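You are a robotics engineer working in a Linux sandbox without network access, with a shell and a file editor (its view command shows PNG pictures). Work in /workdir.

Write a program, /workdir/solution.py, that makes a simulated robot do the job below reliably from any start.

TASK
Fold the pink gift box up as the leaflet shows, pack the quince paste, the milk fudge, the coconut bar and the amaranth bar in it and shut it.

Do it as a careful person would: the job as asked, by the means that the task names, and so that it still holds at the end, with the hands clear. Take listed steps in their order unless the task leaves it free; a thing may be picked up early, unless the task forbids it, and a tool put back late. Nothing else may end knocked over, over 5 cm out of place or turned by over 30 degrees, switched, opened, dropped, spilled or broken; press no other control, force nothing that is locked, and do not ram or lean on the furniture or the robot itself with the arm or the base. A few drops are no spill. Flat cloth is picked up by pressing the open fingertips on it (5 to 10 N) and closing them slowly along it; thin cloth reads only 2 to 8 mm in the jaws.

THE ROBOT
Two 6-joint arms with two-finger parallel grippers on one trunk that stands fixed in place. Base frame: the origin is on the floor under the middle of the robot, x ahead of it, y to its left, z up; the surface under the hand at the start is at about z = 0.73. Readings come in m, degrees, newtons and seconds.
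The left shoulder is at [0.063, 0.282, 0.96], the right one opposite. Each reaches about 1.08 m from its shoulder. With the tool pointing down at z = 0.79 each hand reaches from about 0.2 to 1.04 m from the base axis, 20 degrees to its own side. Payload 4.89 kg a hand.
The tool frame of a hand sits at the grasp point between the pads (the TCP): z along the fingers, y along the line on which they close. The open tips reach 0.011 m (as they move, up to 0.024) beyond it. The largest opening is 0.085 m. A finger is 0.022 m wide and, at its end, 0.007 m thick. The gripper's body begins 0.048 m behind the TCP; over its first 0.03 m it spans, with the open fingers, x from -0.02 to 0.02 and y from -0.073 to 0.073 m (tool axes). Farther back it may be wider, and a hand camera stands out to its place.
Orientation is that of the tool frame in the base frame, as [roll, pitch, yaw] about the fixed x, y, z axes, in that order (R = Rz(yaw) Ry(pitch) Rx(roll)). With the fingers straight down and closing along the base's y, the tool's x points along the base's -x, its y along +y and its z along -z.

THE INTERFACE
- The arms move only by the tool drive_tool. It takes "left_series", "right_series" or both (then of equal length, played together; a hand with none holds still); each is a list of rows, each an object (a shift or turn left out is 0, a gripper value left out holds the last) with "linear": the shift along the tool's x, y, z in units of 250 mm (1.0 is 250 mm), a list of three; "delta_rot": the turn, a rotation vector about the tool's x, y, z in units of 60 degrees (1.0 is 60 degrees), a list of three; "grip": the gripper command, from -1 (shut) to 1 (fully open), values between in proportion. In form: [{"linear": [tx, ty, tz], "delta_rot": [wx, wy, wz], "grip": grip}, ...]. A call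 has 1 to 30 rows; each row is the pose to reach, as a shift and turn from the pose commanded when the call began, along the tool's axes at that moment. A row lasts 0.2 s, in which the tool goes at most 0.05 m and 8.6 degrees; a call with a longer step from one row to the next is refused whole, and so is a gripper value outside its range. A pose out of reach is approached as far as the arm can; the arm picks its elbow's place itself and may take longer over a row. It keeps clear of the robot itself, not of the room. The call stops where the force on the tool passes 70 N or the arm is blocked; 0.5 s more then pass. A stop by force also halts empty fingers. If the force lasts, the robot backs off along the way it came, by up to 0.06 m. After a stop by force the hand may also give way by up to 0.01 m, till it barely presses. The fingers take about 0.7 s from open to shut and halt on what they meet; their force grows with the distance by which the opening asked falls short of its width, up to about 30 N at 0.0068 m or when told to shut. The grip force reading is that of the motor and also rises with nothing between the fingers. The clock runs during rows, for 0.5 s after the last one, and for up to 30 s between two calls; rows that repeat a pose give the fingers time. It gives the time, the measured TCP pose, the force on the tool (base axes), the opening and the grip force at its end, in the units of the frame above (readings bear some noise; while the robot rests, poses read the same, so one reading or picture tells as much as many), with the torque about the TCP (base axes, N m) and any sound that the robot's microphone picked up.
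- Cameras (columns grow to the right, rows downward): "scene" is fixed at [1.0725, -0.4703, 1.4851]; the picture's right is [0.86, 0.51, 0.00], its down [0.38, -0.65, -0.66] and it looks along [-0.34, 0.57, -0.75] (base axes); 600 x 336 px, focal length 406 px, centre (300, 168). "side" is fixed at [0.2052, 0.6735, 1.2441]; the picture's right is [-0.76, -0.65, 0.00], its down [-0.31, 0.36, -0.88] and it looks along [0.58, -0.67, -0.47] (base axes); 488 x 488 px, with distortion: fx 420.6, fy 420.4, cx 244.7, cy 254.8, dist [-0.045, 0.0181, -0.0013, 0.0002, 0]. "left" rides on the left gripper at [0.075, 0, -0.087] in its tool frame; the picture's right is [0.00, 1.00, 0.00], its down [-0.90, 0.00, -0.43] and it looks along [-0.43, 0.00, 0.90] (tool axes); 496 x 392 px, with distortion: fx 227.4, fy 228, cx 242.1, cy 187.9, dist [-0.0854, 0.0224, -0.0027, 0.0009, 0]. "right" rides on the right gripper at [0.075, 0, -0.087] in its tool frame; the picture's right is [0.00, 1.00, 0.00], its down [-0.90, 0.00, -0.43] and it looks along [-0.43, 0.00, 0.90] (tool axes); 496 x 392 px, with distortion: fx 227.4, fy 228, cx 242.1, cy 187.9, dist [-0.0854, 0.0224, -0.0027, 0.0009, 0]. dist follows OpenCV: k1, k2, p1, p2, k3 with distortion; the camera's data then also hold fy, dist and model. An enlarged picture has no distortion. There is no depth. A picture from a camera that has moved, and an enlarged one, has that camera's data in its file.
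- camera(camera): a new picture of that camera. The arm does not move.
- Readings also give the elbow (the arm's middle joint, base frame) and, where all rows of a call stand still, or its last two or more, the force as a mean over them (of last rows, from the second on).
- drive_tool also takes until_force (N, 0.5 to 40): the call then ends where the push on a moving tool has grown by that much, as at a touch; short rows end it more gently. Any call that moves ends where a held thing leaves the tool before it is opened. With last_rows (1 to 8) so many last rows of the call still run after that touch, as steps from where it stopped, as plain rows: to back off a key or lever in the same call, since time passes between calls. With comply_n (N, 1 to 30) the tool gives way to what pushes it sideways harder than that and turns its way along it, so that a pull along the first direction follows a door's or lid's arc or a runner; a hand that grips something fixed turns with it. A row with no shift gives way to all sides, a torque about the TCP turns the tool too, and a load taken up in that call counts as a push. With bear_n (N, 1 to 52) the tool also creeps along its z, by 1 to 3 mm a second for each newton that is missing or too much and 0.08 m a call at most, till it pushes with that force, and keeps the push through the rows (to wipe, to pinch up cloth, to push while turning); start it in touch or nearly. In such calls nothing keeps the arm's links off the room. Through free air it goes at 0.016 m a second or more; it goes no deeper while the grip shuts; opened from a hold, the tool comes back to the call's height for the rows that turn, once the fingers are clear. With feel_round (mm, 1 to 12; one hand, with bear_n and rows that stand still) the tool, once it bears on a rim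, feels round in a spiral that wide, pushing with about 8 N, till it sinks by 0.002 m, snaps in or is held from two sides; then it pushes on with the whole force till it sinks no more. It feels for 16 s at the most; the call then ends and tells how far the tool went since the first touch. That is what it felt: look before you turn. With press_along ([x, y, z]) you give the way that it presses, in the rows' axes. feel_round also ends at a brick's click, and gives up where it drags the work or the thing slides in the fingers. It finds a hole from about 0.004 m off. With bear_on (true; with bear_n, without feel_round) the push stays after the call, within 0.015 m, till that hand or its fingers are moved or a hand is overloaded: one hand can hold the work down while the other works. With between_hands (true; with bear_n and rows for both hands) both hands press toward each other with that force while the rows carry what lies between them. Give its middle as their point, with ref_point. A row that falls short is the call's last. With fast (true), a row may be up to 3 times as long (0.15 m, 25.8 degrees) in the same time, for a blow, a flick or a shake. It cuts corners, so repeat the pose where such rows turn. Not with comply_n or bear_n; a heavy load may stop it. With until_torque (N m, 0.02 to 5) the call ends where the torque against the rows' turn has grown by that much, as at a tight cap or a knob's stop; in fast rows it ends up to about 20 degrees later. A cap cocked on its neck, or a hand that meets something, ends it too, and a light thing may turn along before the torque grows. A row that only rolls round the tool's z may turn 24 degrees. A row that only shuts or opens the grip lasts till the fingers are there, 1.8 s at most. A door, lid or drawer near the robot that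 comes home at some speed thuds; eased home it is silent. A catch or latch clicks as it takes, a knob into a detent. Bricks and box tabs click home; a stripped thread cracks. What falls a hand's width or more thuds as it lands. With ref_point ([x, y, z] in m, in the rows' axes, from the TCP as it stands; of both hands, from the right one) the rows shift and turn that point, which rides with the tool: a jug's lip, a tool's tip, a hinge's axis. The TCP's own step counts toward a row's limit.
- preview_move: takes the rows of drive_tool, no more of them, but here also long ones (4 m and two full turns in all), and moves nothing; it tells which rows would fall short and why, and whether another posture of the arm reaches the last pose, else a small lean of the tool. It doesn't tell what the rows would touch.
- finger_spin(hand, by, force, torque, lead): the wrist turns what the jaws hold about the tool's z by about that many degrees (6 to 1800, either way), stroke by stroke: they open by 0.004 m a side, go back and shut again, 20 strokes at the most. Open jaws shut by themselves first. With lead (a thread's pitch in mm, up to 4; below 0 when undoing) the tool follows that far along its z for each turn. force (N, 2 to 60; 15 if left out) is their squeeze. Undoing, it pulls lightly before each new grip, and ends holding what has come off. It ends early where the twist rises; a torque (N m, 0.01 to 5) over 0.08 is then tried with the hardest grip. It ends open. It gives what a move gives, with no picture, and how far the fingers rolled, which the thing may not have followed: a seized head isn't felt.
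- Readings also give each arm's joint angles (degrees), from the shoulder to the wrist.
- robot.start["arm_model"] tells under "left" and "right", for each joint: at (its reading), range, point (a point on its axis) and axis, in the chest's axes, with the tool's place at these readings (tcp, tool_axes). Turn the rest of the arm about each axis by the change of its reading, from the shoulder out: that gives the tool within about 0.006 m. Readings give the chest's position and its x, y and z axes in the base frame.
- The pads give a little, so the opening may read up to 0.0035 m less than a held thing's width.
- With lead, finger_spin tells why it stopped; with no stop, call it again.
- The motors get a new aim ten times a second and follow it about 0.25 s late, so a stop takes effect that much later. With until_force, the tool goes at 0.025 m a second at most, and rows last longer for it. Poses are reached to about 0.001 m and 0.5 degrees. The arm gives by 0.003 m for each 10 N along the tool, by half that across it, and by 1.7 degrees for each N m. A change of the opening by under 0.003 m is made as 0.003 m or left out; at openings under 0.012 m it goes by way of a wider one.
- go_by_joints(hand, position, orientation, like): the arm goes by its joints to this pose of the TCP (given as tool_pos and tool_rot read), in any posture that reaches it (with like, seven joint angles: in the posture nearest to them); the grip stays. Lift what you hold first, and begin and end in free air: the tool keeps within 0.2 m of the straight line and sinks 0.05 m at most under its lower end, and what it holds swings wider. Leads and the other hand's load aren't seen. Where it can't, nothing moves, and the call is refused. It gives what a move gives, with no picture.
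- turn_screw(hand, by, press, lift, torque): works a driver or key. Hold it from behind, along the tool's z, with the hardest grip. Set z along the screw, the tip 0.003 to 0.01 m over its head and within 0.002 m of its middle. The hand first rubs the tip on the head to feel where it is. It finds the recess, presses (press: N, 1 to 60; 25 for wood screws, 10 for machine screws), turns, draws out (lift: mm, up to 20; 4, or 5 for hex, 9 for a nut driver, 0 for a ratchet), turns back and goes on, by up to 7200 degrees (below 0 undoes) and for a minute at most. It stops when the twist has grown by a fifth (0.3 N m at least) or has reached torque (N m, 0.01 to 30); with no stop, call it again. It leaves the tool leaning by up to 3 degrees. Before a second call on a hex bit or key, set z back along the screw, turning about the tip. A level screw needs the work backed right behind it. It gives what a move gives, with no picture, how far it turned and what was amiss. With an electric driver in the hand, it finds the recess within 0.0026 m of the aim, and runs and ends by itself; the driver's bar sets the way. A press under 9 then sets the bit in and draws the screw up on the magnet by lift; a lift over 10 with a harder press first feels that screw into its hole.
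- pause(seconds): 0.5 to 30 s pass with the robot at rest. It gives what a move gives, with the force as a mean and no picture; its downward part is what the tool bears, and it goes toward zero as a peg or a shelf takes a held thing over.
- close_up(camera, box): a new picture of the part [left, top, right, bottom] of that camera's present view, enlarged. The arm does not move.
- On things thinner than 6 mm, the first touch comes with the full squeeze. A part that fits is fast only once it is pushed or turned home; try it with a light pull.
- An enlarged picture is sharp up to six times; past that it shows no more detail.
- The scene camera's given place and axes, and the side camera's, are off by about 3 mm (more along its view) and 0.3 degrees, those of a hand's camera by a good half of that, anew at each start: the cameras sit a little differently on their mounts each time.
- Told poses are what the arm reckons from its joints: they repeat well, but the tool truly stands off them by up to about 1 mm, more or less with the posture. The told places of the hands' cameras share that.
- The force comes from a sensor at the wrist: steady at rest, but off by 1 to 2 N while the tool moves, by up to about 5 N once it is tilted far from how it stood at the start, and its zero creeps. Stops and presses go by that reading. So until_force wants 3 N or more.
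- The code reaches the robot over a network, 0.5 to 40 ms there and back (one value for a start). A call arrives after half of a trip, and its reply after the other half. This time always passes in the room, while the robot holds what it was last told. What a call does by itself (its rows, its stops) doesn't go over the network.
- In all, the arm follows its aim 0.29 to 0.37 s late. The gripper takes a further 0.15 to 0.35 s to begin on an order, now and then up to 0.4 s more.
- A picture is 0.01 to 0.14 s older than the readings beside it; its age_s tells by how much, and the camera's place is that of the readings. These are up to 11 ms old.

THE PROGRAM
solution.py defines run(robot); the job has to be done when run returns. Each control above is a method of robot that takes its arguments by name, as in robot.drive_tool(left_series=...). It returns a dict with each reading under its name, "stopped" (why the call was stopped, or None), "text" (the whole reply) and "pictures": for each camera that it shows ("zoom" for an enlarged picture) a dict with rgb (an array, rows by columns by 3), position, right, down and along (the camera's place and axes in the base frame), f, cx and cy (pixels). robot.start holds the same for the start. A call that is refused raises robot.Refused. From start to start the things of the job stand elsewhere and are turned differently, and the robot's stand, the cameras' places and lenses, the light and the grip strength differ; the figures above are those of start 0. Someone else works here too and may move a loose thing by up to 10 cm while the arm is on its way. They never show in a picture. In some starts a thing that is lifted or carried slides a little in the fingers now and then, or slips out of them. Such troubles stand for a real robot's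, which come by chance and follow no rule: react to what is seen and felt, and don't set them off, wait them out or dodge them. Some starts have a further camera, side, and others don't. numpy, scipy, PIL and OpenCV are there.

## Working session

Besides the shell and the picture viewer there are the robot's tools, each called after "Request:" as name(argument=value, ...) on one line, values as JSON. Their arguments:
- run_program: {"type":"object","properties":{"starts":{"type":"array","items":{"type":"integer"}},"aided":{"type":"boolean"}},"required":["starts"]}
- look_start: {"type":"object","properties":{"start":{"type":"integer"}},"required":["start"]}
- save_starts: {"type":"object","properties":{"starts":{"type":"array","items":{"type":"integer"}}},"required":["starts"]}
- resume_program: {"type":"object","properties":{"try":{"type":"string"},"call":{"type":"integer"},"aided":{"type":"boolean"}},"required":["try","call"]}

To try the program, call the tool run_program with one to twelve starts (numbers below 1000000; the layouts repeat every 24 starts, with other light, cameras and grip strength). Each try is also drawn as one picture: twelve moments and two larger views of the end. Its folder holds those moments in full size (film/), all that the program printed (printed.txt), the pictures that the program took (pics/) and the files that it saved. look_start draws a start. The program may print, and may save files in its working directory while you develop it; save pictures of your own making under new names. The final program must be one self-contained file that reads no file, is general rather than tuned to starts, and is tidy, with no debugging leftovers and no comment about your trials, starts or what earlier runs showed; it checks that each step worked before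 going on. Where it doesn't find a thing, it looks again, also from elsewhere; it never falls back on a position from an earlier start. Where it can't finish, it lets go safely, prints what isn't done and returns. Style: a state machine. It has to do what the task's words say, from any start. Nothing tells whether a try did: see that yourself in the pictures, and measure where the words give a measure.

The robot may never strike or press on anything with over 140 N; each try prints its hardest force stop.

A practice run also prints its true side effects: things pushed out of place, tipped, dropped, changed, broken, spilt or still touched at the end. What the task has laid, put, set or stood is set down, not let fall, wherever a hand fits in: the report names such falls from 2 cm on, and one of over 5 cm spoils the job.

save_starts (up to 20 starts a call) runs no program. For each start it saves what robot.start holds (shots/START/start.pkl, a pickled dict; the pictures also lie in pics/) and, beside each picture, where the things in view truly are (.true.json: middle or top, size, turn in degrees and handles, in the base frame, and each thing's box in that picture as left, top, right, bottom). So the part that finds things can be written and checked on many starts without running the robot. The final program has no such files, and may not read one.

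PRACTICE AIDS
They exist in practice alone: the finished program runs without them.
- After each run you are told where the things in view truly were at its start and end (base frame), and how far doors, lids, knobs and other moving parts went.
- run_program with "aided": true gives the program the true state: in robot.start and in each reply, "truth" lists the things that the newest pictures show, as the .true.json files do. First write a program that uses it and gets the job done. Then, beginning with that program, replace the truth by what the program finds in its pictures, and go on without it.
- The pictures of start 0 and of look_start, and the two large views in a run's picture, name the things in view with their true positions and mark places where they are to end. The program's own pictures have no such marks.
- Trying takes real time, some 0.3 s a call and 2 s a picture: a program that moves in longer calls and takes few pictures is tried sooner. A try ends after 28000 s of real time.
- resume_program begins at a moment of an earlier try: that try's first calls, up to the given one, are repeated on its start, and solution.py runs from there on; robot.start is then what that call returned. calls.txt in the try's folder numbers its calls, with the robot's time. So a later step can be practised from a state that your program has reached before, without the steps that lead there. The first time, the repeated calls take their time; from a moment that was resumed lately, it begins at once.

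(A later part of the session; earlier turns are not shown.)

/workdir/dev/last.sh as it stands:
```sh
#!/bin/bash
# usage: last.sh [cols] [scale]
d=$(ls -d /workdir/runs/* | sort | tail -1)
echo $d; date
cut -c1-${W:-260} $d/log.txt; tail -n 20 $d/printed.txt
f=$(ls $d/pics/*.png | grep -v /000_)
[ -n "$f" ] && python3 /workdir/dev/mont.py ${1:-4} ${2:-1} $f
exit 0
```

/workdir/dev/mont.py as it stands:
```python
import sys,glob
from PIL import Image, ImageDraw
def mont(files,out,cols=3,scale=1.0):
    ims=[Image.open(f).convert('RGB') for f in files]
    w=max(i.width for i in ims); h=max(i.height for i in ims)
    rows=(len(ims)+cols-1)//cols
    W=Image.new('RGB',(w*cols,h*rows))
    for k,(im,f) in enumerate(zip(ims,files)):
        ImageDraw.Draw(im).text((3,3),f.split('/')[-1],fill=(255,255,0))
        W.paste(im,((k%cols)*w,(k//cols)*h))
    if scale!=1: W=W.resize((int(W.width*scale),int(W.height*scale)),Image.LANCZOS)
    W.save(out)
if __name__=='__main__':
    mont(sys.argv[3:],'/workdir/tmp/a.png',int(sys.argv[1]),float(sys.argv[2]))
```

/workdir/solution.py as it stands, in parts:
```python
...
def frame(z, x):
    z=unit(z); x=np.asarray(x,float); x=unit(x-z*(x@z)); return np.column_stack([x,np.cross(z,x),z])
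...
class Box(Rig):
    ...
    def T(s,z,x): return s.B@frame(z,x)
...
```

```bash
cd /workdir; ls runs pics start0 start0/* shots/7 shots/7/pics runs/028_start7 runs/028_start7/pics; cat shots/7/pics/000_scene.true.json | head -c 5000; cat dev/vis0.py
```

```text
pics:

runs:
003_start7
004_start7
005_start7
006_start7
007_start17
008_start7
009_start7
010_start7
011_start7
012_start7
013_start7
014_start7
015_start7
016_start7
017_start7
018_start7
019_start7
020_start7
021_start7
022_start7
023_start7
024_start7
025_start7
026_start7
027_start7
028_start7

runs/028_start7:
calls.txt
film
film.png
log.txt
pics
printed.txt
solution.py

runs/028_start7/pics:
012_side.json
012_side.png
015_zoom.json
015_zoom.png
021_zoom.json
021_zoom.png
025_zoom.json
025_zoom.png
027_zoom.json
027_zoom.png
033_zoom.json
033_zoom.png
034_right.json
034_right.png
037_zoom.json
037_zoom.png

shots/7:
pics
start.pkl

shots/7/pics:
000_left.json
000_left.png
000_left.true.json
000_right.json
000_right.png
000_right.true.json
000_scene.json
000_scene.png
000_scene.true.json
000_side.json
000_side.png
000_side.true.json

start0:
pics

start0/pics:
000_left.json
000_left.png
000_right.json
000_right.png
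000_scene.json
000_scene.png
000_side.json
000_side.png
{"time_s": 0.0, "things": [{"name": "pink gift box", "centre": [0.775, -0.052, 0.731], "size": [0.171, 0.107, 0.002], "yaw": -98.0, "tilt": 0, "foot_top_z": [0.73, 0.732], "box": [236, 201, 314, 274]}, {"name": "quince paste", "centre": [0.608, 0.176, 0.739], "size": [0.058, 0.034, 0.017], "yaw": 96.0, "tilt": 0, "foot_top_z": [0.73, 0.747]}, {"name": "pink gift box inside", "top": [0.779, -0.052, 0.732], "size": [0.132, 0.081], "yaw": -98.0}, {"name": "milk fudge", "centre": [0.85, -0.25, 0.739], "size": [0.058, 0.034, 0.017], "yaw": -138.0, "tilt": 0, "foot_top_z": [0.73, 0.747], "box": [348, 271, 375, 306]}, {"name": "coconut bar", "centre": [0.983, -0.207, 0.739], "size": [0.058, 0.034, 0.017], "yaw": 64.0, "tilt": 0, "foot_top_z": [0.73, 0.747], "box": [393, 231, 418, 259]}, {"name": "amaranth bar", "centre": [0.685, 0.267, 0.739], "size": [0.058, 0.034, 0.017], "yaw": 85.0, "tilt": 0, "foot_top_z": [0.73, 0.747], "box": [172, 150, 190, 168]}, {"name": "brass wing nut", "centre": [0.79, 0.397, 0.83], "size": [0.042, 0.018, 0.023], "yaw": -90.0, "tilt": 0, "foot_top_z": [0.819, 0.842], "box": [194, 86, 202, 98]}, {"name": "pink gift box right front ear", "centre": [0.683, -0.146, 0.731], "handles": [[0.684, -0.164, 0.731]], "moves": "turns", "axis": [-0.99, 0.15, 0.0], "pivot": [0.684, -0.123, 0.731], "now": -0.0, "shut_open": [90.0, 0.0], "box": [233, 274, 266, 301]}, {"name": "pink gift box right inner wall", "centre": [0.751, -0.218, 0.731], "handles": [[0.748, -0.236, 0.731]], "moves": "turns", "axis": [-0.99, 0.15, 0.0], "pivot": [0.754, -0.193, 0.731], "now": 0.0, "shut_open": [90.0, 0.0], "box": [271, 281, 335, 322]}, {"name": "pink gift box right wall top", "centre": [0.755, -0.191, 0.731], "moves": "turns",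 "axis": [-0.99, 0.15, 0.0], "pivot": [0.755, -0.188, 0.731], "now": 0.0, "shut_open": [90.0, 0.0], "box": [270, 279, 325, 298]}, {"name": "pink gift box right outer wall", "centre": [0.759, -0.163, 0.731], "moves": "turns", "axis": [-0.99, 0.15, 0.0], "pivot": [0.763, -0.137, 0.731], "now": -0.0, "shut_open": [90.0, 0.0], "box": [260, 258, 326, 297]}, {"name": "mill bridge", "centre": [0.79, 0.461, 0.819], "size": [0.15, 0.024, 0.046], "yaw": -90.0, "tilt": 0, "foot_top_z": [0.796, 0.842], "box": [177, 75, 204, 106]}, {"name": "pink gift box left front ear", "centre": [0.714, 0.065, 0.731], "handles": [[0.721, 0.083, 0.731]], "moves": "turns", "axis": [0.99, -0.15, 0.0], "pivot": [0.708, 0.042, 0.731], "now": -0.0, "shut_open": [90.0, 0.0], "box": [211, 200, 235, 220]}, {"name": "pink gift box front wall", "centre": [0.697, -0.04, 0.731], "moves": "turns", "axis": [0.15, 0.99, 0.0], "pivot": [0.722, -0.044, 0.731], "now": 0.0, "shut_open": [90.0, 0.0], "box": [212, 214, 260, 282]}, {"name": "pink gift box left inner wall", "centre": [0.8, 0.114, 0.731], "handles": [[0.803, 0.132, 0.731]], "moves": "turns", "axis": [0.99, -0.15, 0.0], "pivot": [0.796, 0.089, 0.731], "now": 0.0, "shut_open": [90.0, 0.0], "box": [227, 172, 275, 196]}, {"name": "pink gift box left wall top", "centre": [0.796, 0.087, 0.731], "moves": "turns", "axis": [0.99, -0.15, 0.0], "pivot": [0.796, 0.084, 0.731], "now": 0.0, "shut_open": [90.0, 0.0], "box": [231, 185, 275, 197]}]}import numpy as np, cv2, json, pickle, glob
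from PIL import Image
def project(pic,P):
    d=np.asarray(P,float)-np.asarray(pic['position'])
    z=d@np.asarray(pic['along']); zz=np.where(z>1e-3,z,np.nan)
    x=d@np.asarray(pic['right'])/zz; y=d@np.asarray(pic['down'])/zz
    if pic.get('dist') is not None:
        k1,k2,p1,p2,k3=pic['dist']; r2=x*x+y*y; q=1+r2*(k1+r2*(k2+r2*k3))
        x,y=x*q+2*p1*x*y+p2*(r2+2*x*x),y*q+p1*(r2+2*y*y)+2*p2*x*y
    return np.stack([pic['cx']+pic['f']*x,pic['cy']+pic.get('fy',pic['f'])*y],-1)
def sample(pic,P,off=0.0):
    uv=np.nan_to_num(project(pic,P),nan=-10).astype(np.float32)-off
    return cv2.remap(pic['rgb'],uv[...,0],uv[...,1],cv2.INTER_LINEAR)
def load(path):
    p=json.load(open(path+'.json')); p['rgb']=np.array(Image.open(path+'.png').convert('RGB')); return p
def truth(s):
    T={}
    for f in glob.glob(f'/workdir/shots/{s}/pics/*.true.json'):
        for t in json.load(open(f))['things']: T[t['name']]=t
    return T
```

View /workdir/start0/pics/000_side.png

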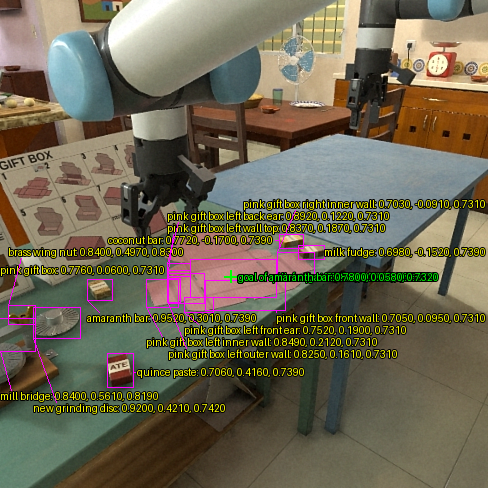

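View /workdir/tmp/scenes0.png

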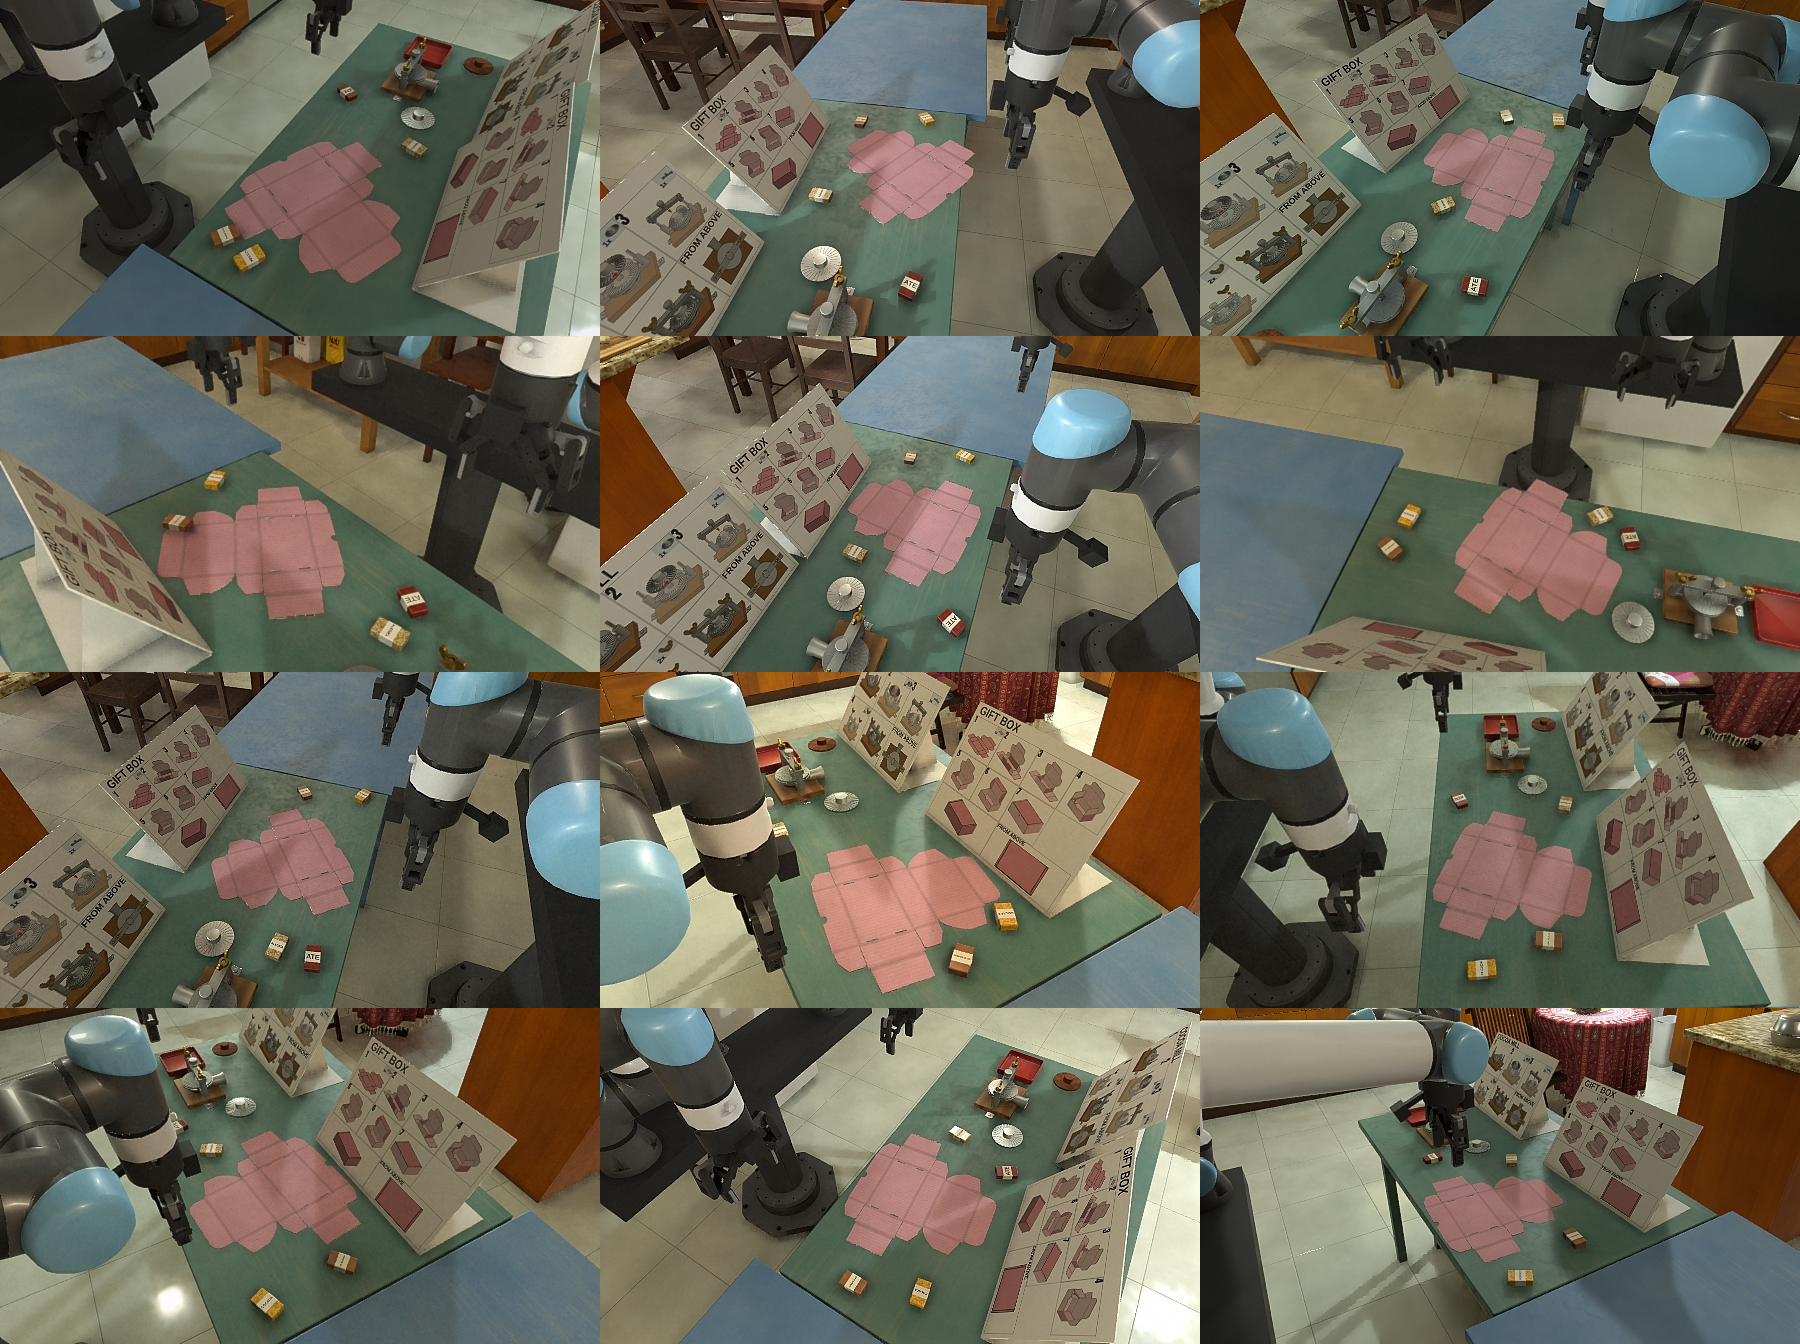

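```bash
cd /workdir; cat > src/a_core.py <<'EOF'
import math

import cv2
import numpy as np
from scipy.spatial.transform import Rotation

HANDS = ("left", "right")
OPENING = 85.0
UP = np.array([0.0, 0.0, 1.0])
DOWN = -UP


def sin(degrees):
    return math.sin(math.radians(degrees))


def cos(degrees):
    return math.cos(math.radians(degrees))


def unit(vector):
    vector = np.asarray(vector, float)
    return vector / np.linalg.norm(vector)


def turn(axis, degrees):
    return Rotation.from_rotvec(unit(axis) * math.radians(degrees)).as_matrix()


def heading(degrees):
    return np.array([cos(degrees), sin(degrees), 0.0])


def wrapped(degrees, period=360.0):
    return (degrees + period / 2) % period - period / 2


def attitude(tilt, toward, camera):
    """Tool axes: fingers down, camera at azimuth `camera`, then leant by `tilt` toward azimuth `toward`."""
    x = heading(camera)
    return turn(heading(toward + 90), tilt) @ np.column_stack([x, np.cross(DOWN, x), DOWN])


def tip_reach(width):
    """How far (mm) the fingertips stand out beyond the TCP at an opening."""
    return math.sqrt(58.0 ** 2 - (width / 2 - 5) ** 2) - 33.7


def tip_corners(axes, width):
    """The outer corners of the fingertips, from the middle between them."""
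    half = width / 2 + 6.5
    return np.array([(x, y, 0.0) for x in (-11, 11) for y in (-half, half)]) @ axes.T


class Arms:
    """Drives the hands through waypoints (position in m, axes, opening in mm or None) of the base frame."""

    def __init__(self, robot):
        self.robot = robot
        self.reading = robot.start
        self.aim = {hand: self.pose(hand) for hand in HANDS}

    def pose(self, hand):
        angles = self.reading[hand + "_tool_rot"]
        return np.array(self.reading[hand + "_tool_pos"], float), Rotation.from_euler("xyz", angles, True).as_matrix()

    def force(self, hand):
        return np.array(self.reading[hand + "_ft_force"], float)

    def width(self, hand):
        return self.reading[hand + "_gripper_width"] * 1000

    def settle(self, *hands):
        """In free air the measured pose is the commanded one."""
        for hand in hands:
            self.aim[hand] = self.pose(hand)

    def _steps(self, hand, way, stride, swing):
        position, axes = self.aim[hand]
        steps = []
        for goal, goal_axes, width in way:
            rotation = Rotation.from_matrix(axes.T @ goal_axes).as_rotvec()
            need = max(np.linalg.norm(goal - position) * 1000 / stride, math.degrees(np.linalg.norm(rotation)) / swing)
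            count = max(1, math.ceil(need - 1e-9))
            for share in np.arange(1, count + 1) / count:
                steps.append((position + (goal - position) * share,
                              axes @ Rotation.from_rotvec(rotation * share).as_matrix(), width))
            position, axes = goal, goal_axes
        return steps

    def _rows(self, hand, steps):
        position, axes = self.aim[hand]
        rows = []
        for goal, goal_axes, width in steps:
            row = {"linear": (axes.T @ (goal - position) / 0.25).tolist(),
                   "delta_rot": (Rotation.from_matrix(axes.T @ goal_axes).as_rotvec(degrees=True) / 60).tolist()}
            if width is not None:
                row["grip"] = float(np.clip(2 * width / OPENING - 1, -1, 1))
            rows.append(row)
        return rows

    def move(self, ways, stride=45.0, swing=8.0, **options):
        """Plays one way for each hand named; returns why the move was stopped, or None."""
        steps = {hand: self._steps(hand, way, stride, swing) for hand, way in ways.items()}
        length = max(map(len, steps.values()))
        for series in steps.values():
            series += [series[-1]] * (length - len(series))
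        for first in range(0, length, 30):
            part = {hand: series[first:first + 30] for hand, series in steps.items()}
            rows = {hand + "_series": self._rows(hand, series) for hand, series in part.items()}
            self.reading = self.robot.drive_tool(**rows, **options)
            if self.reading["stopped"]:
                self.settle(*ways)
                return self.reading["stopped"]
            for hand, series in part.items():
                self.aim[hand] = series[-1][:2]
        return None

    def fly(self, ways, **options):
        """A move that ends in free air."""
        stopped = self.move(ways, **options)
        self.settle(*ways)
        return stopped

    def bear(self, hand, newtons, stay=False):
        """Presses the hand straight down on what is just under it."""
        position, axes = self.aim[hand]
        options = {"bear_on": True} if stay else {}
        self.move({hand: [(position, axes, None)] * 8}, bear_n=newtons, press_along=(axes.T @ DOWN).tolist(), **options)
        self.settle(hand)

    def grip(self, hand, width):
        self.move({hand: [(*self.aim[hand], width)]})

    def wait(self, seconds):
        self.reading = self.robot.pause(seconds=seconds)

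    def raised(self, hand, mm, width=None):
        position, axes = self.aim[hand]
        return position + UP * mm / 1000, axes, width


class BoxFrame:
    """The box's own frame, in mm: X to its right, Y toward its lid, Z up from the table.

    With side = -1 everything is mirrored, so that one description serves both hands."""

    def __init__(self, origin, yaw, side=1):
        self.origin, self.yaw, self.side = np.asarray(origin, float), yaw, side
        self.axes = turn(UP, yaw) @ np.diag([side, 1.0, 1.0])
        self.worker, self.holder = HANDS[::-1] if side > 0 else HANDS

    def facing(self, side):
        return BoxFrame(self.origin, self.yaw, side)

    def to_base(self, point):
        return self.origin + np.asarray(point, float) @ self.axes.T / 1000

    def from_base(self, point):
        return (np.asarray(point, float) - self.origin) @ self.axes * 1000

    def tips(self, point, lean, width=0.0):
        """The waypoint that puts the middle between the fingertips at a point."""
        axes = self.axes @ attitude(*lean) @ np.diag([1.0, self.side, 1.0])
        return self.to_base(point) - axes[:, 2] * tip_reach(width) / 1000, axes, width

    def corner(self, point, lean, push=DOWN, width=0.0):
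        """The waypoint that puts at a point the corner or edge of the fingertips that leads along `push`."""
        corners = tip_corners(attitude(*lean), width)
        lead = corners @ unit(push)
        return self.tips(np.asarray(point, float) - corners[lead > lead.max() - 0.3].mean(0), lean, width)

    def touching(self, point, lean, push, width=0.0):
        """The waypoint at which the fingertips, centred over a point of a face, just touch it along `push`."""
        push = unit(push)
        return self.tips(np.asarray(point, float) - push * (tip_corners(attitude(*lean), width) @ push).max(), lean, width)
EOF
cat > dev/dbg.py <<'EOF'


# ---------------------------------------------------------------- development only
np.set_printoptions(suppress=True,linewidth=200)
LOG=[]
def print(*a):
    LOG.append(' '.join(str(x) for x in a))
    open('log.txt','w').write('\n'.join(LOG)+'\n')
def dproject(pic,P):
    d=np.asarray(P,float)-np.asarray(pic['position'])
    z=d@np.asarray(pic['along'])
    x=d@np.asarray(pic['right'])/z; y=d@np.asarray(pic['down'])/z
    return np.stack([pic['cx']+pic['f']*x,pic['cy']+pic.get('fy',pic['f'])*y],-1)
def tangles(tr,full=False):
    o=[]
    for t in tr:
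        if t['name']=='pink gift box': o.append(f"box {t['centre'][0]*1000:.0f},{t['centre'][1]*1000:.0f},{t['centre'][2]*1000-730:.0f},{t['yaw']:.0f}"+(f" t{t['tilt']}" if t['tilt'] else ''))
        elif 'now' in t and t['name'].startswith('pink') and (full or abs(t['now'])>0.25): o.append(''.join(w[0] for w in t['name'][14:].split())+'=%g'%t['now'])
    return ' '.join(o)
class Dbg:
    def __init__(s,arms,box): s.a=arms; s.box=box; s.cams={}; s.T={}
    def show(s,tag='',hands=HANDS,box=None):
        a=s.a; b=box or s.box; r=a.reading
        o=f"[{r['time']:.1f}] {tag}"
        for h in hands:
            p,R=a.pose(h)
            o+=f" | {h[0]} t={np.round(b.from_base(p+R[:,2]*tip_reach(a.width(h))/1000),1)} e={np.round((p-a.aim[h][0])@b.axes*1000,1)} F={np.round(a.force(h)@b.axes,1)}"+(f" w={a.width(h):.1f}/{r[h+'_grip_force']}" if a.width(h)>1 else '')
        extra=[l for l in r['text'].split('\n') if not l.startswith(('left_','right_','chest','time','stopped')) and 'joints allow' not in l]
        for t in r.get('truth',[]): s.T[t['name']]=t
        print(o,tangles(r.get('truth',[])),r['stopped'] or '',*extra)
    def pic(s,cam):
        r=s.a.robot.camera(camera=cam)
        for t in r.get('truth',[]): s.T[t['name']]=t
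        print('    pic',cam,tangles(r.get('truth',[]))); return r['pictures'][cam]
    def peek(s,P,half=0.1,cam='side',box=None):
        if cam not in s.cams or cam in HANDS: s.cams[cam]=s.a.robot.camera(camera=cam)['pictures'][cam]
        pic=s.cams[cam]; p=(box or s.box).to_base(P)
        u,v=dproject(pic,p); h=half*pic['f']/((p-pic['position'])@pic['along']); H,W=pic['rgb'].shape[:2]
        r=s.a.robot.close_up(camera=cam,box=[int(max(0,u-h*W/H)),int(max(0,v-h)),int(min(W,u+h*W/H)),int(min(H,v+h))])
        for t in r.get('truth',[]): s.T[t['name']]=t
        print('    peek',tangles(r.get('truth',[])))
    def now(s,n): return s.T.get('pink gift box '+n,{}).get('now')
EOF
cat > dev/f1.py <<'EOF'
BACK_WALL_PATH = (
    (10, 7, 121, 61, (52, 5, -90), 10), (18, 14, 121, 61, (52, 8, -90), 10), (27, 21, 121, 60, (52, 15, -90), 9),
    (36, 28, 120, 59, (52, 25, -90), 7), (45, 35, 118, 58, (52, 38, -90), 4), (55, 42, 115, 58, (52, 50, -90), 0),
    (60, 35, 70, 58, (52, 55, -90), 0), (68, 26, 25, 58, (52, 55, -90), 0), (78, 22, 3, 58, (52, 55, -90), 0))
def on_back(b, wall, lid, along, x, lean, gap=0):
    angle = wall + lid if along > 0 else wall
    push = np.array([0, -sin(angle), cos(angle)])
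    point = np.array([x, 53.4 + 52.4 * cos(wall) + along * cos(angle), 0.8 + 52.4 * sin(wall) + along * sin(angle)])
    return b.corner(point - push * (0.8 + gap), lean, push + (-0.05, 0, 0))
def back_wall(a,b,d):
    W,H=b.worker,b.holder
    tilt=(46,-110,-110); under=(52,5,-90); up=(-.3,0,1)
    a.fly({H:[b.corner((-20,-65,90),tilt),b.corner((-20,-65,10),tilt)],W:[b.corner((130,228,120),under,up),b.corner((100,228,22),under,up)]})
    a.move({H:[b.corner((-20,-64,-11),tilt)]},stride=5); d.show('pitched')
    a.fly({W:[b.corner((62,226,19),under,up)]},stride=20)
    a.move({H:[b.corner((-20,-65,10),tilt)]},stride=8); a.fly({H:[b.corner((-20,-8,18),tilt),b.corner((-20,-8,6),tilt)]}); a.bear(H,25,True); d.peek((0,70,90),0.14); d.show('held')
    a.move({W:[on_back(b,*k) for k in BACK_WALL_PATH]},stride=30); d.show('78',[W])
    def at(w,gap=0): return on_back(b,w,0,-8,np.interp(w,(90,150),(56,50)),(np.interp(w,(105,145),(52,42)),55,np.interp(w,(100,145),(-90,-45))),gap)
    a.move({W:[at(w) for w in (90,105,120,135,147,158)]},stride=30); a.wait(5); d.peek((0,30,70),0.14); d.show('top',[W])
    a.fly({W:[at(w) for w in (135,115,95)]+[at(80,12)]},stride=30); d.show('rest',[W])
    a.fly({W:[b.tips((130,110,90),(45,40,-90)),b.tips((170,40,140),(30,0,-90))]})
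def hold(a,b,x,y,lean,via=()):
    H=b.holder
    a.fly({H:list(via)+[b.corner((x,y,25),lean),b.corner((x,y,6),lean)]}); a.bear(H,25,True)
def lift(a,h,mm=12):
    a.settle(h); a.fly({h:[a.raised(h,mm)]},stride=12)
def front_wall(a,b,d):
    W,H=b.worker,b.holder
    def at(t,r=42,x=35):
        n=np.array([0,sin(t),cos(t)])
        return b.corner(np.array([x,-53.4-r*cos(t),0.8+r*sin(t)])-0.8*n,(np.interp(t,(90,150),(35,12)),-70,-70),n if t>40 else (0,1,.3))
    lift(a,H); hold(a,b,-40,12,(25,180,-90))
    a.fly({W:[b.corner((100,-150,100),(35,-70,-70)),b.corner((35,-125,-25),(35,-70,-70),(0,1,.3))]})
    d.peek((0,-20,30),0.12)
    a.move({W:[at(t) for t in (-35,-20,0,15,30,45,60,75,90,105,120,135,146,156)]},stride=20); a.wait(5); d.show('front top')
    a.fly({W:[at(t) for t in (135,115,95,75)]},stride=25); d.show('front rest',[W])
def ear_at(b,end,t,lean,r=34,low=7):
    n=np.array([-sin(t),-end*cos(t),0]); z=low-tip_corners(attitude(*lean),0)[:,2].min()
    return b.touching(np.array([83.4+r*cos(t),end*(53.4-r*sin(t)),z])-0.8*n,lean,n)
def front_ear(a,b,d):
    W=b.worker
    def at(t,low=7): return ear_at(b,-1,t,(18,t-90,-90),low=low,r=32)
    a.fly({W:[at(-45,75),at(-45)]})
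    a.move({W:[at(t) for t in np.linspace(-45,160,12)]},stride=30); a.wait(5); d.show('front ear',[W])
    a.fly({W:[at(t) for t in (135,110,90,72)]+[at(72,80)]},stride=30); d.show('rest',[W])
def back_ear(a,b,d):
    W=b.worker
    K=np.array([(-40,45,50,-90),(0,45,50,-90),(30,45,40,-110),(60,45,0,-100),(90,45,-10,-100),(120,42,-10,-90),(160,22,-45,-90)])
    def at(t,low=7): return ear_at(b,1,t,[np.interp(t,K[:,0],K[:,i]) for i in (1,2,3)],low=low,r=32)
    a.fly({W:[b.tips((190,20,100),(45,20,-90)),b.tips((180,90,60),(45,50,-90)),at(-40,20),at(-40)]})
    d.peek((60,40,30),0.12)
    a.move({W:[at(t) for t in np.linspace(-40,160,14)]},stride=30); a.wait(5); d.show('back ear',[W]); d.peek((60,40,30),0.12)
    a.fly({W:[at(t) for t in (140,120,100,85,70)]+[b.tips((150,0,80),(40,-10,-90))]},stride=30); d.show('rest',[W])
def run(robot):
    a=Arms(robot); b=BoxFrame((0.5910,-0.0789,0.73),-90.03); d=Dbg(a,b)
    back_wall(a,b,d)
    b=d.box=BoxFrame((0.589,-0.0785,0.73),-90.03)
    front_wall(a,b,d)
    a.fly({b.worker:[a.raised(b.worker,90)]})
    back_ear(a,b,d); front_ear(a,b,d); d.peek((0,0,40),0.13); d.pic('right')
EOF
cat > dev/b.sh <<'EOF'
#!/bin/bash
cd /workdir; cat src/a_core.py dev/dbg.py "$@" > solution.py; python3 -m py_compile solution.py && echo built; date
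EOF
chmod +x dev/b.sh; dev/b.sh dev/f1.py
```

```text
built
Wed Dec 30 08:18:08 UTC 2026
```

Request:
resume_program(try="020_start7", call=8, aided=true)

```text
start 7: the program ran to its end; ended at 91 s after 35 calls; force stops 0; side effects: sweets box is still touched; picture: runs/029_start7/film.png
truly, at the start (base frame, m): pink gift box middle [0.775, -0.052, 0.731], turned -98.0 degrees; quince paste middle [0.608, 0.176, 0.739], turned 96.0 degrees; pink gift box inside top [0.779, -0.052, 0.732], turned -98.0 degrees; milk fudge middle [0.85, -0.25, 0.739], turned -138.0 degrees; coconut bar middle [0.983, -0.207, 0.739], turned 64.0 degrees; amaranth bar middle [0.685, 0.267, 0.739], turned 85.0 degrees; brass wing nut middle [0.79, 0.397, 0.83], turned -90.0 degrees; pink gift box right front ear middle [0.683, -0.146, 0.731], turned to -0.0 degrees (shut 90.0, open 0.0); pink gift box right inner wall middle [0.751, -0.218, 0.731], turned to 0.0 degrees (shut 90.0, open 0.0); pink gift box right wall top middle [0.755, -0.191, 0.731], turned to 0.0 degrees (shut 90.0, open 0.0); pink gift box right outer wall middle [0.759, -0.163, 0.731], turned to -0.0 degrees (shut 90.0, open 0.0); mill bridge middle [0.79, 0.461, 0.819], turned -90.0 degrees; pink gift box left front ear middle [0.714, 0.065, 0.731], turned to -0.0 degrees (shut 90.0, open 0.0); pink gift box front wall middle [0.697, -0.04, 0.731], turned to 0.0 degrees (shut 90.0, open 0.0); pink gift box left inner wall middle [0.8, 0.114, 0.731], turned to 0.0 degrees (shut 90.0, open 0.0); pink gift box left wall top middle [0.796, 0.087, 0.731], turned to 0.0 degrees (shut 90.0, open 0.0)
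truly, at the end (base frame, m): pink gift box middle [0.591, -0.078, 0.731], turned -90.0 degrees; quince paste middle [0.608, 0.176, 0.739], turned 96.0 degrees; pink gift box inside top [0.595, -0.078, 0.732], turned -90.0 degrees; milk fudge middle [0.85, -0.24, 0.739], turned -138.0 degrees; coconut bar middle [0.983, -0.207, 0.739], turned 64.0 degrees; amaranth bar middle [0.685, 0.267, 0.739], turned 85.0 degrees; pink gift box back wall middle [0.65, -0.078, 0.756], turned to 77.6 degrees (shut 90.0, open 0.0); pink gift box left outer wall middle [0.591, 0.034, 0.731], turned to 0.0 degrees (shut 90.0, open 0.0); pink gift box left back ear middle [0.654, 0.028, 0.754], turned to -11.4 degrees (shut 90.0, open 0.0); pink gift box front wall middle [0.534, -0.078, 0.756], turned to 82.0 degrees (shut 90.0, open 0.0); pink gift box right front ear middle [0.557, -0.161, 0.758], turned to 92.2 degrees (shut 90.0, open 0.0); pink gift box left front ear middle [0.529, 0.028, 0.754], turned to -12.2 degrees (shut 90.0, open 0.0); pink gift box left wall top middle [0.591, 0.062, 0.731], turned to 0.1 degrees (shut 90.0, open 0.0); pink gift box right back ear middle [0.627, -0.162, 0.76], turned to 88.0 degrees (shut 90.0, open 0.0); pink gift box right outer wall middle [0.591, -0.19, 0.731], turned to 0.0 degrees (shut 90.0, open 0.0); pink gift box right wall top middle [0.591, -0.219, 0.731], turned to 0.1 degrees (shut 90.0, open 0.0)
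truly, parts that move: pink gift box right front ear turns from 90 (shut) to 0 (open) degrees: -0 at the start, -28.3 to 158.1 on the way, 92.2 at the end; pink gift box right inner wall turns from 90 (shut) to 0 (open) degrees: 0 at the start, 0 to 0 on the way, -0 at the end; pink gift box right wall top turns from 90 (shut) to 0 (open) degrees: 0 at the start, 0 to 0.1 on the way, 0.1 at the end; pink gift box right outer wall turns from 90 (shut) to 0 (open) degrees: -0 at the start, -0 to -0 on the way, 0 at the end; pink gift box left front ear turns from 90 (shut) to 0 (open) degrees: -0 at the start, -28.3 to -0 on the way, -12.2 at the end; pink gift box front wall turns from 90 (shut) to 0 (open) degrees: 0 at the start, 0 to 150.3 on the way, 82 at the end; pink gift box left inner wall turns from 90 (shut) to 0 (open) degrees: 0 at the start, 0 to 0 on the way, -0 at the end; pink gift box left wall top turns from 90 (shut) to 0 (open) degrees: 0 at the start, 0 to 0.1 on the way, 0.1 at the end
```

```bash
cd /workdir; dev/last.sh 4 1
```

```text
/workdir/runs/029_start7
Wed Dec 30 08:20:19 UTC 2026
[16.9] pitched | l t=[-17.5 -56.2  -3.2] e=[-0.2  0.7 -0.1] F=[0.9 1.  1.6] | r t=[102.5 238.1  15.4] e=[ 0.1 -0.3 -0.1] F=[ 2.9 -2.1 -0.4] box 589,-79,7,-90 t18 bw=-0.5 
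    peek box 589,-78,1,-90 bw=7.1 l=5.6
[22.9] held | l t=[-17.1   0.1   9.5] e=[0. 0. 0.] F=[-1.6 -1.5 23.6] | r t=[ 65.4 236.1  13.4] e=[ 0.1 -0.2  0.3] F=[ 3.2 -1.7 -1. ] box 589,-78,1,-90 bw=7.1 l=5.6 
[26.9] 78 | r t=[49.9 74.3 51.6] e=[-0.4  0.4  0.6] F=[ 3.6 -0.8  0. ] box 589,-78,1,-90 l=2.4 bw=77.1 
    peek box 589,-78,1,-90 bw=148.8 l=-35 rbe=-27.2 lbe=-27.2
[34.9] top | r t=[38.5 18.5 25.2] e=[0.3 1.9 3.9] F=[5.3 3.8 7.4] box 589,-78,1,-90 bw=148.8 l=-35 rbe=-27.2 lbe=-27.2 
[37.2] rest | r t=[47.8 82.9 38.9] e=[0. 0. 0.] F=[ 4.4 -3.   0.1] box 589,-78,1,-90 rbe=-11.4 bw=82.3 l=-15.6 lbe=-11.4 
    peek box 590,-78,1,-90 bw=81.8 lbe=-11.4 l=-15.6
[57.8] front top | l t=[-34.   12.4   2.4] e=[-0.1  0.6  0.2] F=[-2.5 -6.1 24.5] | r t=[ 32.2 -28.5  18.8] e=[-0.4 -0.9  2.4] F=[ 1.1 -3.6  5.5] box 591,-78,1,-90 fw=150.3 bw=81.6 rfe=-28.3 lfe=-28.3 lbe=-11.4 l=-15.6 
[59.3] front rest | r t=[ 31.6 -75.2  35.3] e=[0. 0. 0.] F=[ 0.5  0.4 -0.3] box 591,-78,1,-90 fw=87.4 bw=81.6 lbe=-11.4 rfe=-12.3 lfe=-12.3 l=-15.6 
    peek box 591,-78,1,-90 rbe=-11.4 bw=81.6 fw=87.3 lbe=-11.4 lfe=-12.3
[74.8] back ear | r t=[58.4 30.8 11.7] e=[0.7 0.1 0.1] F=[ 1.  -0.2 -0.8] box 591,-78,1,-90 rbe=150.8 bw=78.2 fw=87.3 lbe=-11.4 rfe=-12.3 lfe=-12.3 rlw=0.6 
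    peek box 591,-78,1,-90 rbe=150.8 bw=78.2 fw=87.3 lbe=-11.4 rfe=-12.3 lfe=-12.3 rlw=0.6
[77.5] rest | r t=[150.4  -0.7  79.6] e=[0. 0. 0.] F=[ 2.1 -0.7 -0.1] box 591,-78,1,-90 bw=77.6 fw=87.3 lbe=-11.4 lfe=-12.3 rfe=-12.3 
[88.6] front ear | r t=[ 57.6 -30.   11.1] e=[-0.   0.3  0.3] F=[ 2.2  0.1 -0.2] box 591,-78,1,-90 rfe=157.9 bw=77.6 rbe=88 fw=82.3 lbe=-11.4 lfe=-12.2 
[90.7] rest | r t=[102.9 -26.1  83.5] e=[0. 0. 0.] F=[ 0.4  0.  -1.2] box 591,-78,1,-90 bw=77.6 lbe=-11.4 fw=82 rfe=92.2 lfe=-12.2 rbe=88 
    peek box 591,-78,1,-90 bw=77.6 lbe=-11.4 fw=82 rfe=92.2 lfe=-12.2 rbe=88
    pic right box 591,-78,1,-90 bw=77.6 lbe=-11.4 fw=82 rfe=92.2 lfe=-12.2 rbe=88
```

View /workdir/tmp/a.png

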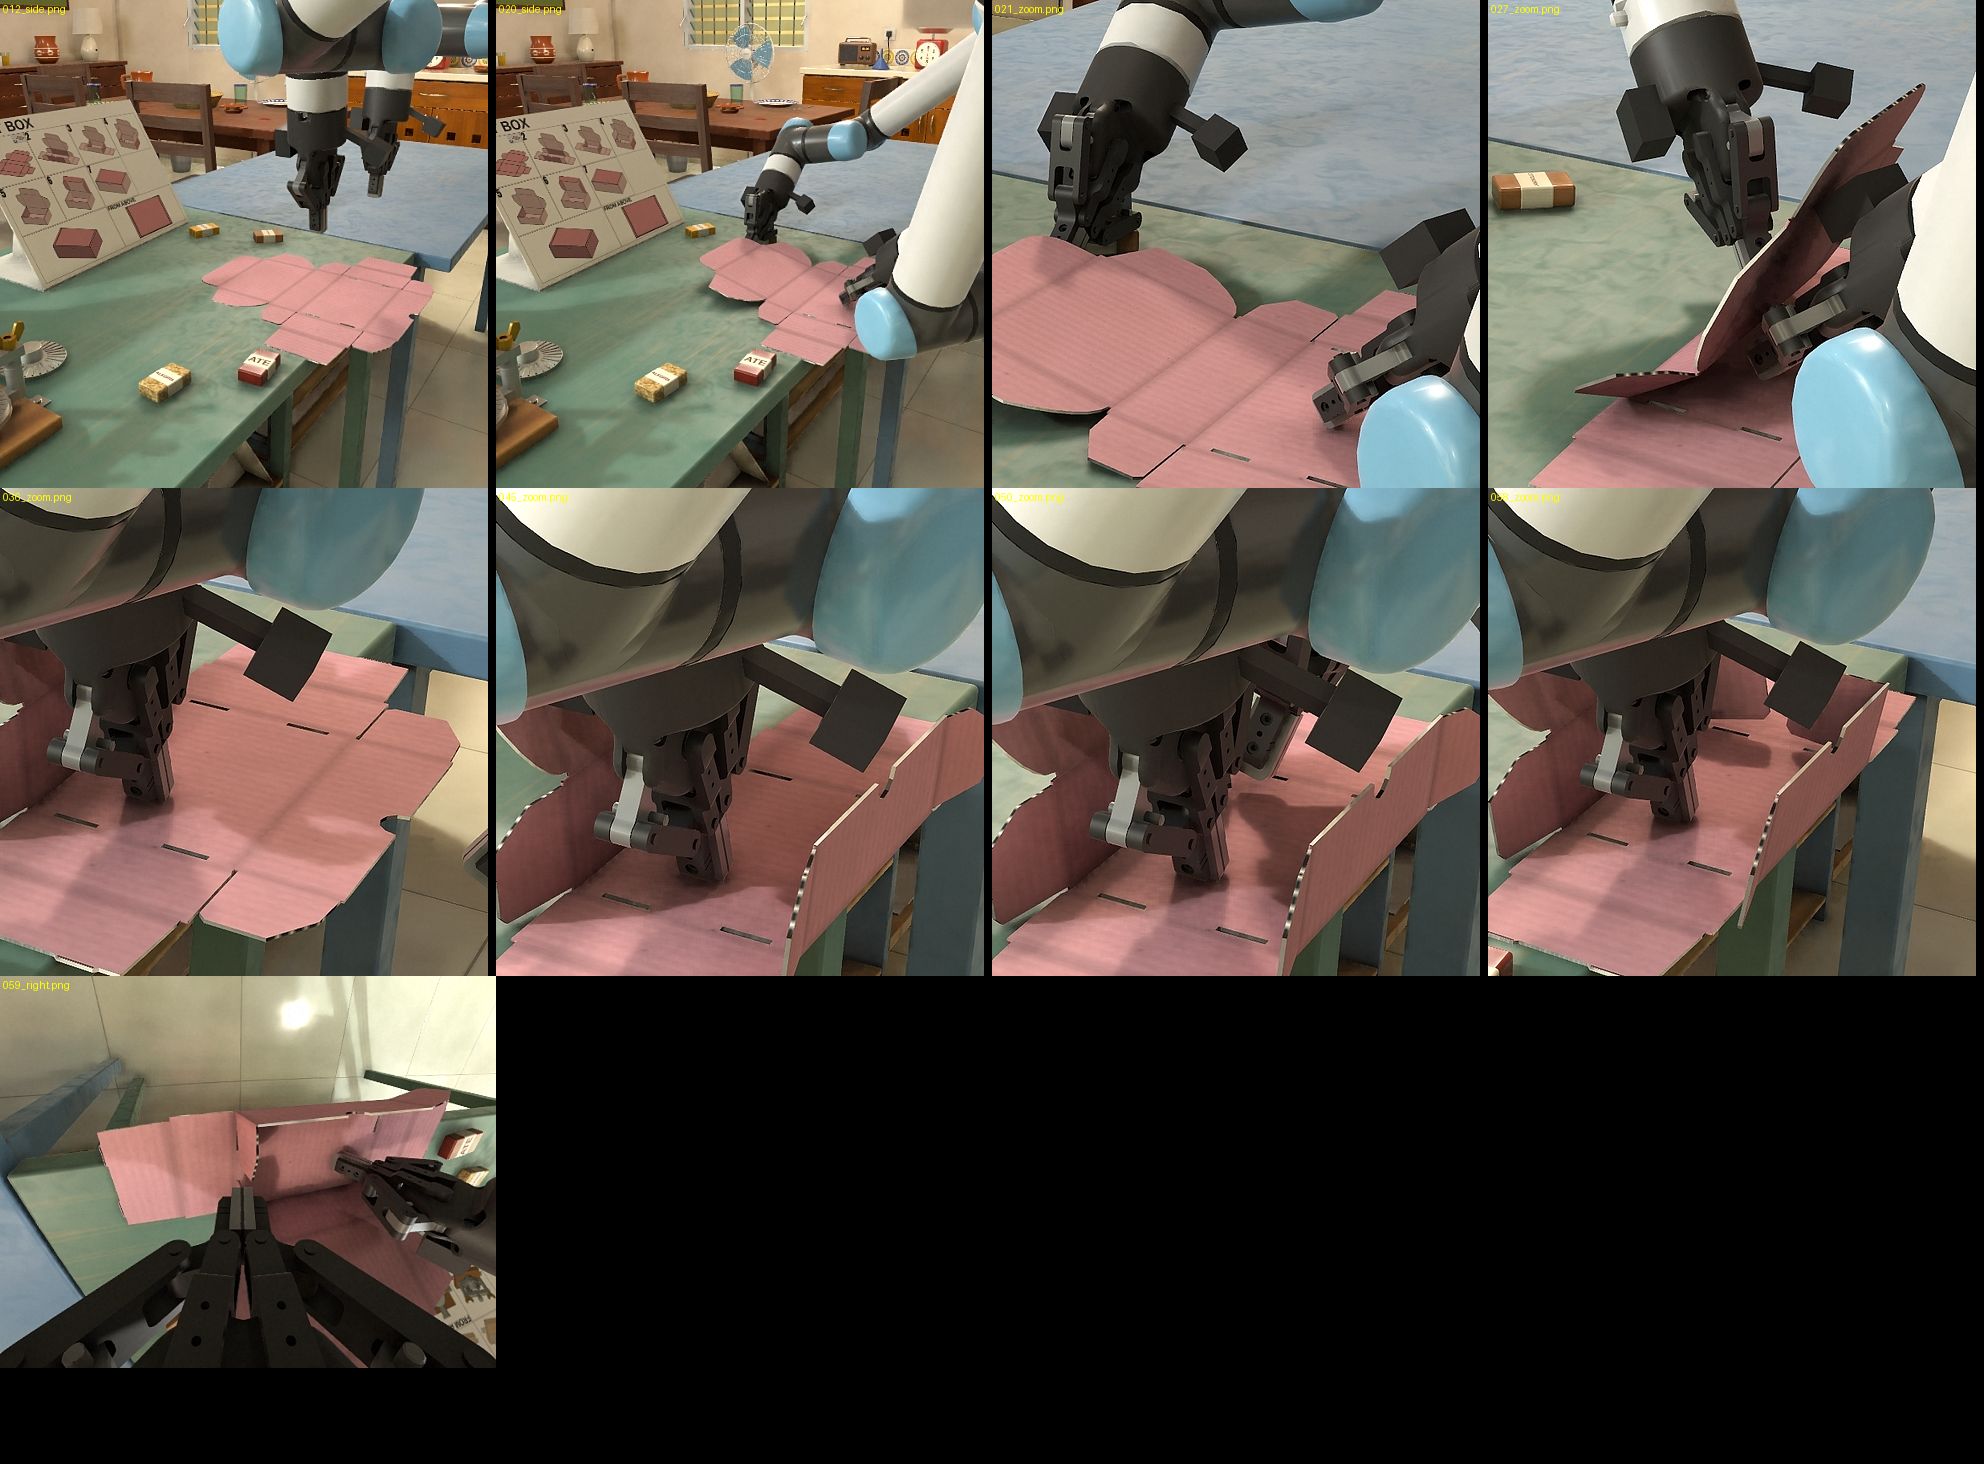

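```bash
cd /workdir; cat runs/029_start7/calls.txt | cut -c1-100
```

```text
1 2.7 s drive_tool
2 5.0 s drive_tool
3 7.4 s drive_tool
4 11.1 s drive_tool
5 12.6 s drive_tool
6 12.6 s camera
7 12.6 s camera
8 12.7 s camera
9 15.2 s drive_tool
10 16.9 s drive_tool
11 18.0 s drive_tool
12 19.3 s drive_tool
13 20.6 s drive_tool
14 22.9 s drive_tool
15 22.9 s camera
16 23.0 s close_up
17 26.9 s drive_tool
18 29.4 s drive_tool
19 34.9 s pause
20 34.9 s close_up
21 37.2 s drive_tool
22 40.3 s drive_tool
23 41.2 s drive_tool
24 43.5 s drive_tool
25 45.8 s drive_tool
26 48.5 s drive_tool
27 48.5 s close_up
28 52.3 s drive_tool
29 57.8 s pause
30 59.3 s drive_tool
31 60.4 s drive_tool
32 64.1 s drive_tool
33 64.1 s close_up
34 69.2 s drive_tool
35 74.8 s pause
36 74.8 s close_up
37 77.5 s drive_tool
38 80.0 s drive_tool
39 83.1 s drive_tool
40 88.6 s pause
41 90.7 s drive_tool
42 90.8 s close_up
43 90.8 s camera
```

```bash
cd /workdir; sed -i '/^def run(robot)/,$d' dev/f1.py; cat > dev/f2.py <<'EOF'
def side_wall(a,b,d,cam='scene'):
    W=b.worker
    pk=lambda:d.peek((80,0,40),0.1,cam,b)
    def lift_at(t,rho=92):
        n=np.array([-sin(t),0,cos(t)]); y=np.interp(t,(25,80),(-38,-5)); lean=(45,np.interp(t,(25,80),(-25,0)),-90)
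        return b.corner(np.array([85.85+rho*cos(t),y,0.8+rho*sin(t)])-0.8*n,lean,(-.3,0,1) if t<40 else n+(0,0,.3))
    L=(45,-25,-90); up=(-.3,0,1)
    a.fly({W:[b.corner((215,-75,60),L,up),b.corner((205,-70,-10),L,up),b.corner((178,-42,-10),L,up)]}); d.show('under',[W],b)
    a.move({W:[lift_at(t) for t in (0,12,25,40,55,70,82,91)]},stride=20); pk(); d.show('91',[W],b)
    def over(p,s=40):
        n=np.array([-cos(p),0,-sin(p)]); lean=(np.interp(p,(0,65),(45,25)),0,-90)
        return b.touching(np.array([85.3-s*sin(p),0,52.8+s*cos(p)])-0.8*n,lean,n)
    a.move({W:[over(p) for p in (5,20,35,50,65)]},stride=15); pk(); d.show('65',[W],b)
    def jaws(x,z,tilt,w):
        """inner edge of the inner fingertip at (x, z)"""
        return b.tips((x+w/2*cos(tilt),0,z-w/2*sin(tilt)),(tilt,0,-90),w)
    x,z=85.3-40*sin(65),53.6+40*cos(65)
    a.move({W:[jaws(x,z+1,25,w) for w in (12,22,32,42,50,50)]}); pk(); d.show('open',[W],b)
    a.move({W:[jaws(x,z,t,50) for x,z,t in ((44,58,18),(41,46,10),(39,36,4),(38,30,0))]},stride=6); pk(); d.show('astride',[W],b)
    for w in (36,24,14):
        a.move({W:[jaws(88-w,30,0,w)]*3},stride=4); pk(); d.show(f'w{w}',[W],b)
    a.move({W:[b.tips((83.4,0,28),(0,0,-90),7)[:2]+(0,)]*5}); pk(); d.show('shut',[W],b)
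    a.grip(W,24); pk(); d.show('open',[W],b)
def run(robot):
    a=Arms(robot); b=BoxFrame((0.591,-0.078,0.73),-90.03); d=Dbg(a,b)
    side_wall(a,b,d)
EOF
dev/b.sh dev/f1.py dev/f2.py
```

```text
built
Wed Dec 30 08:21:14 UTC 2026
```

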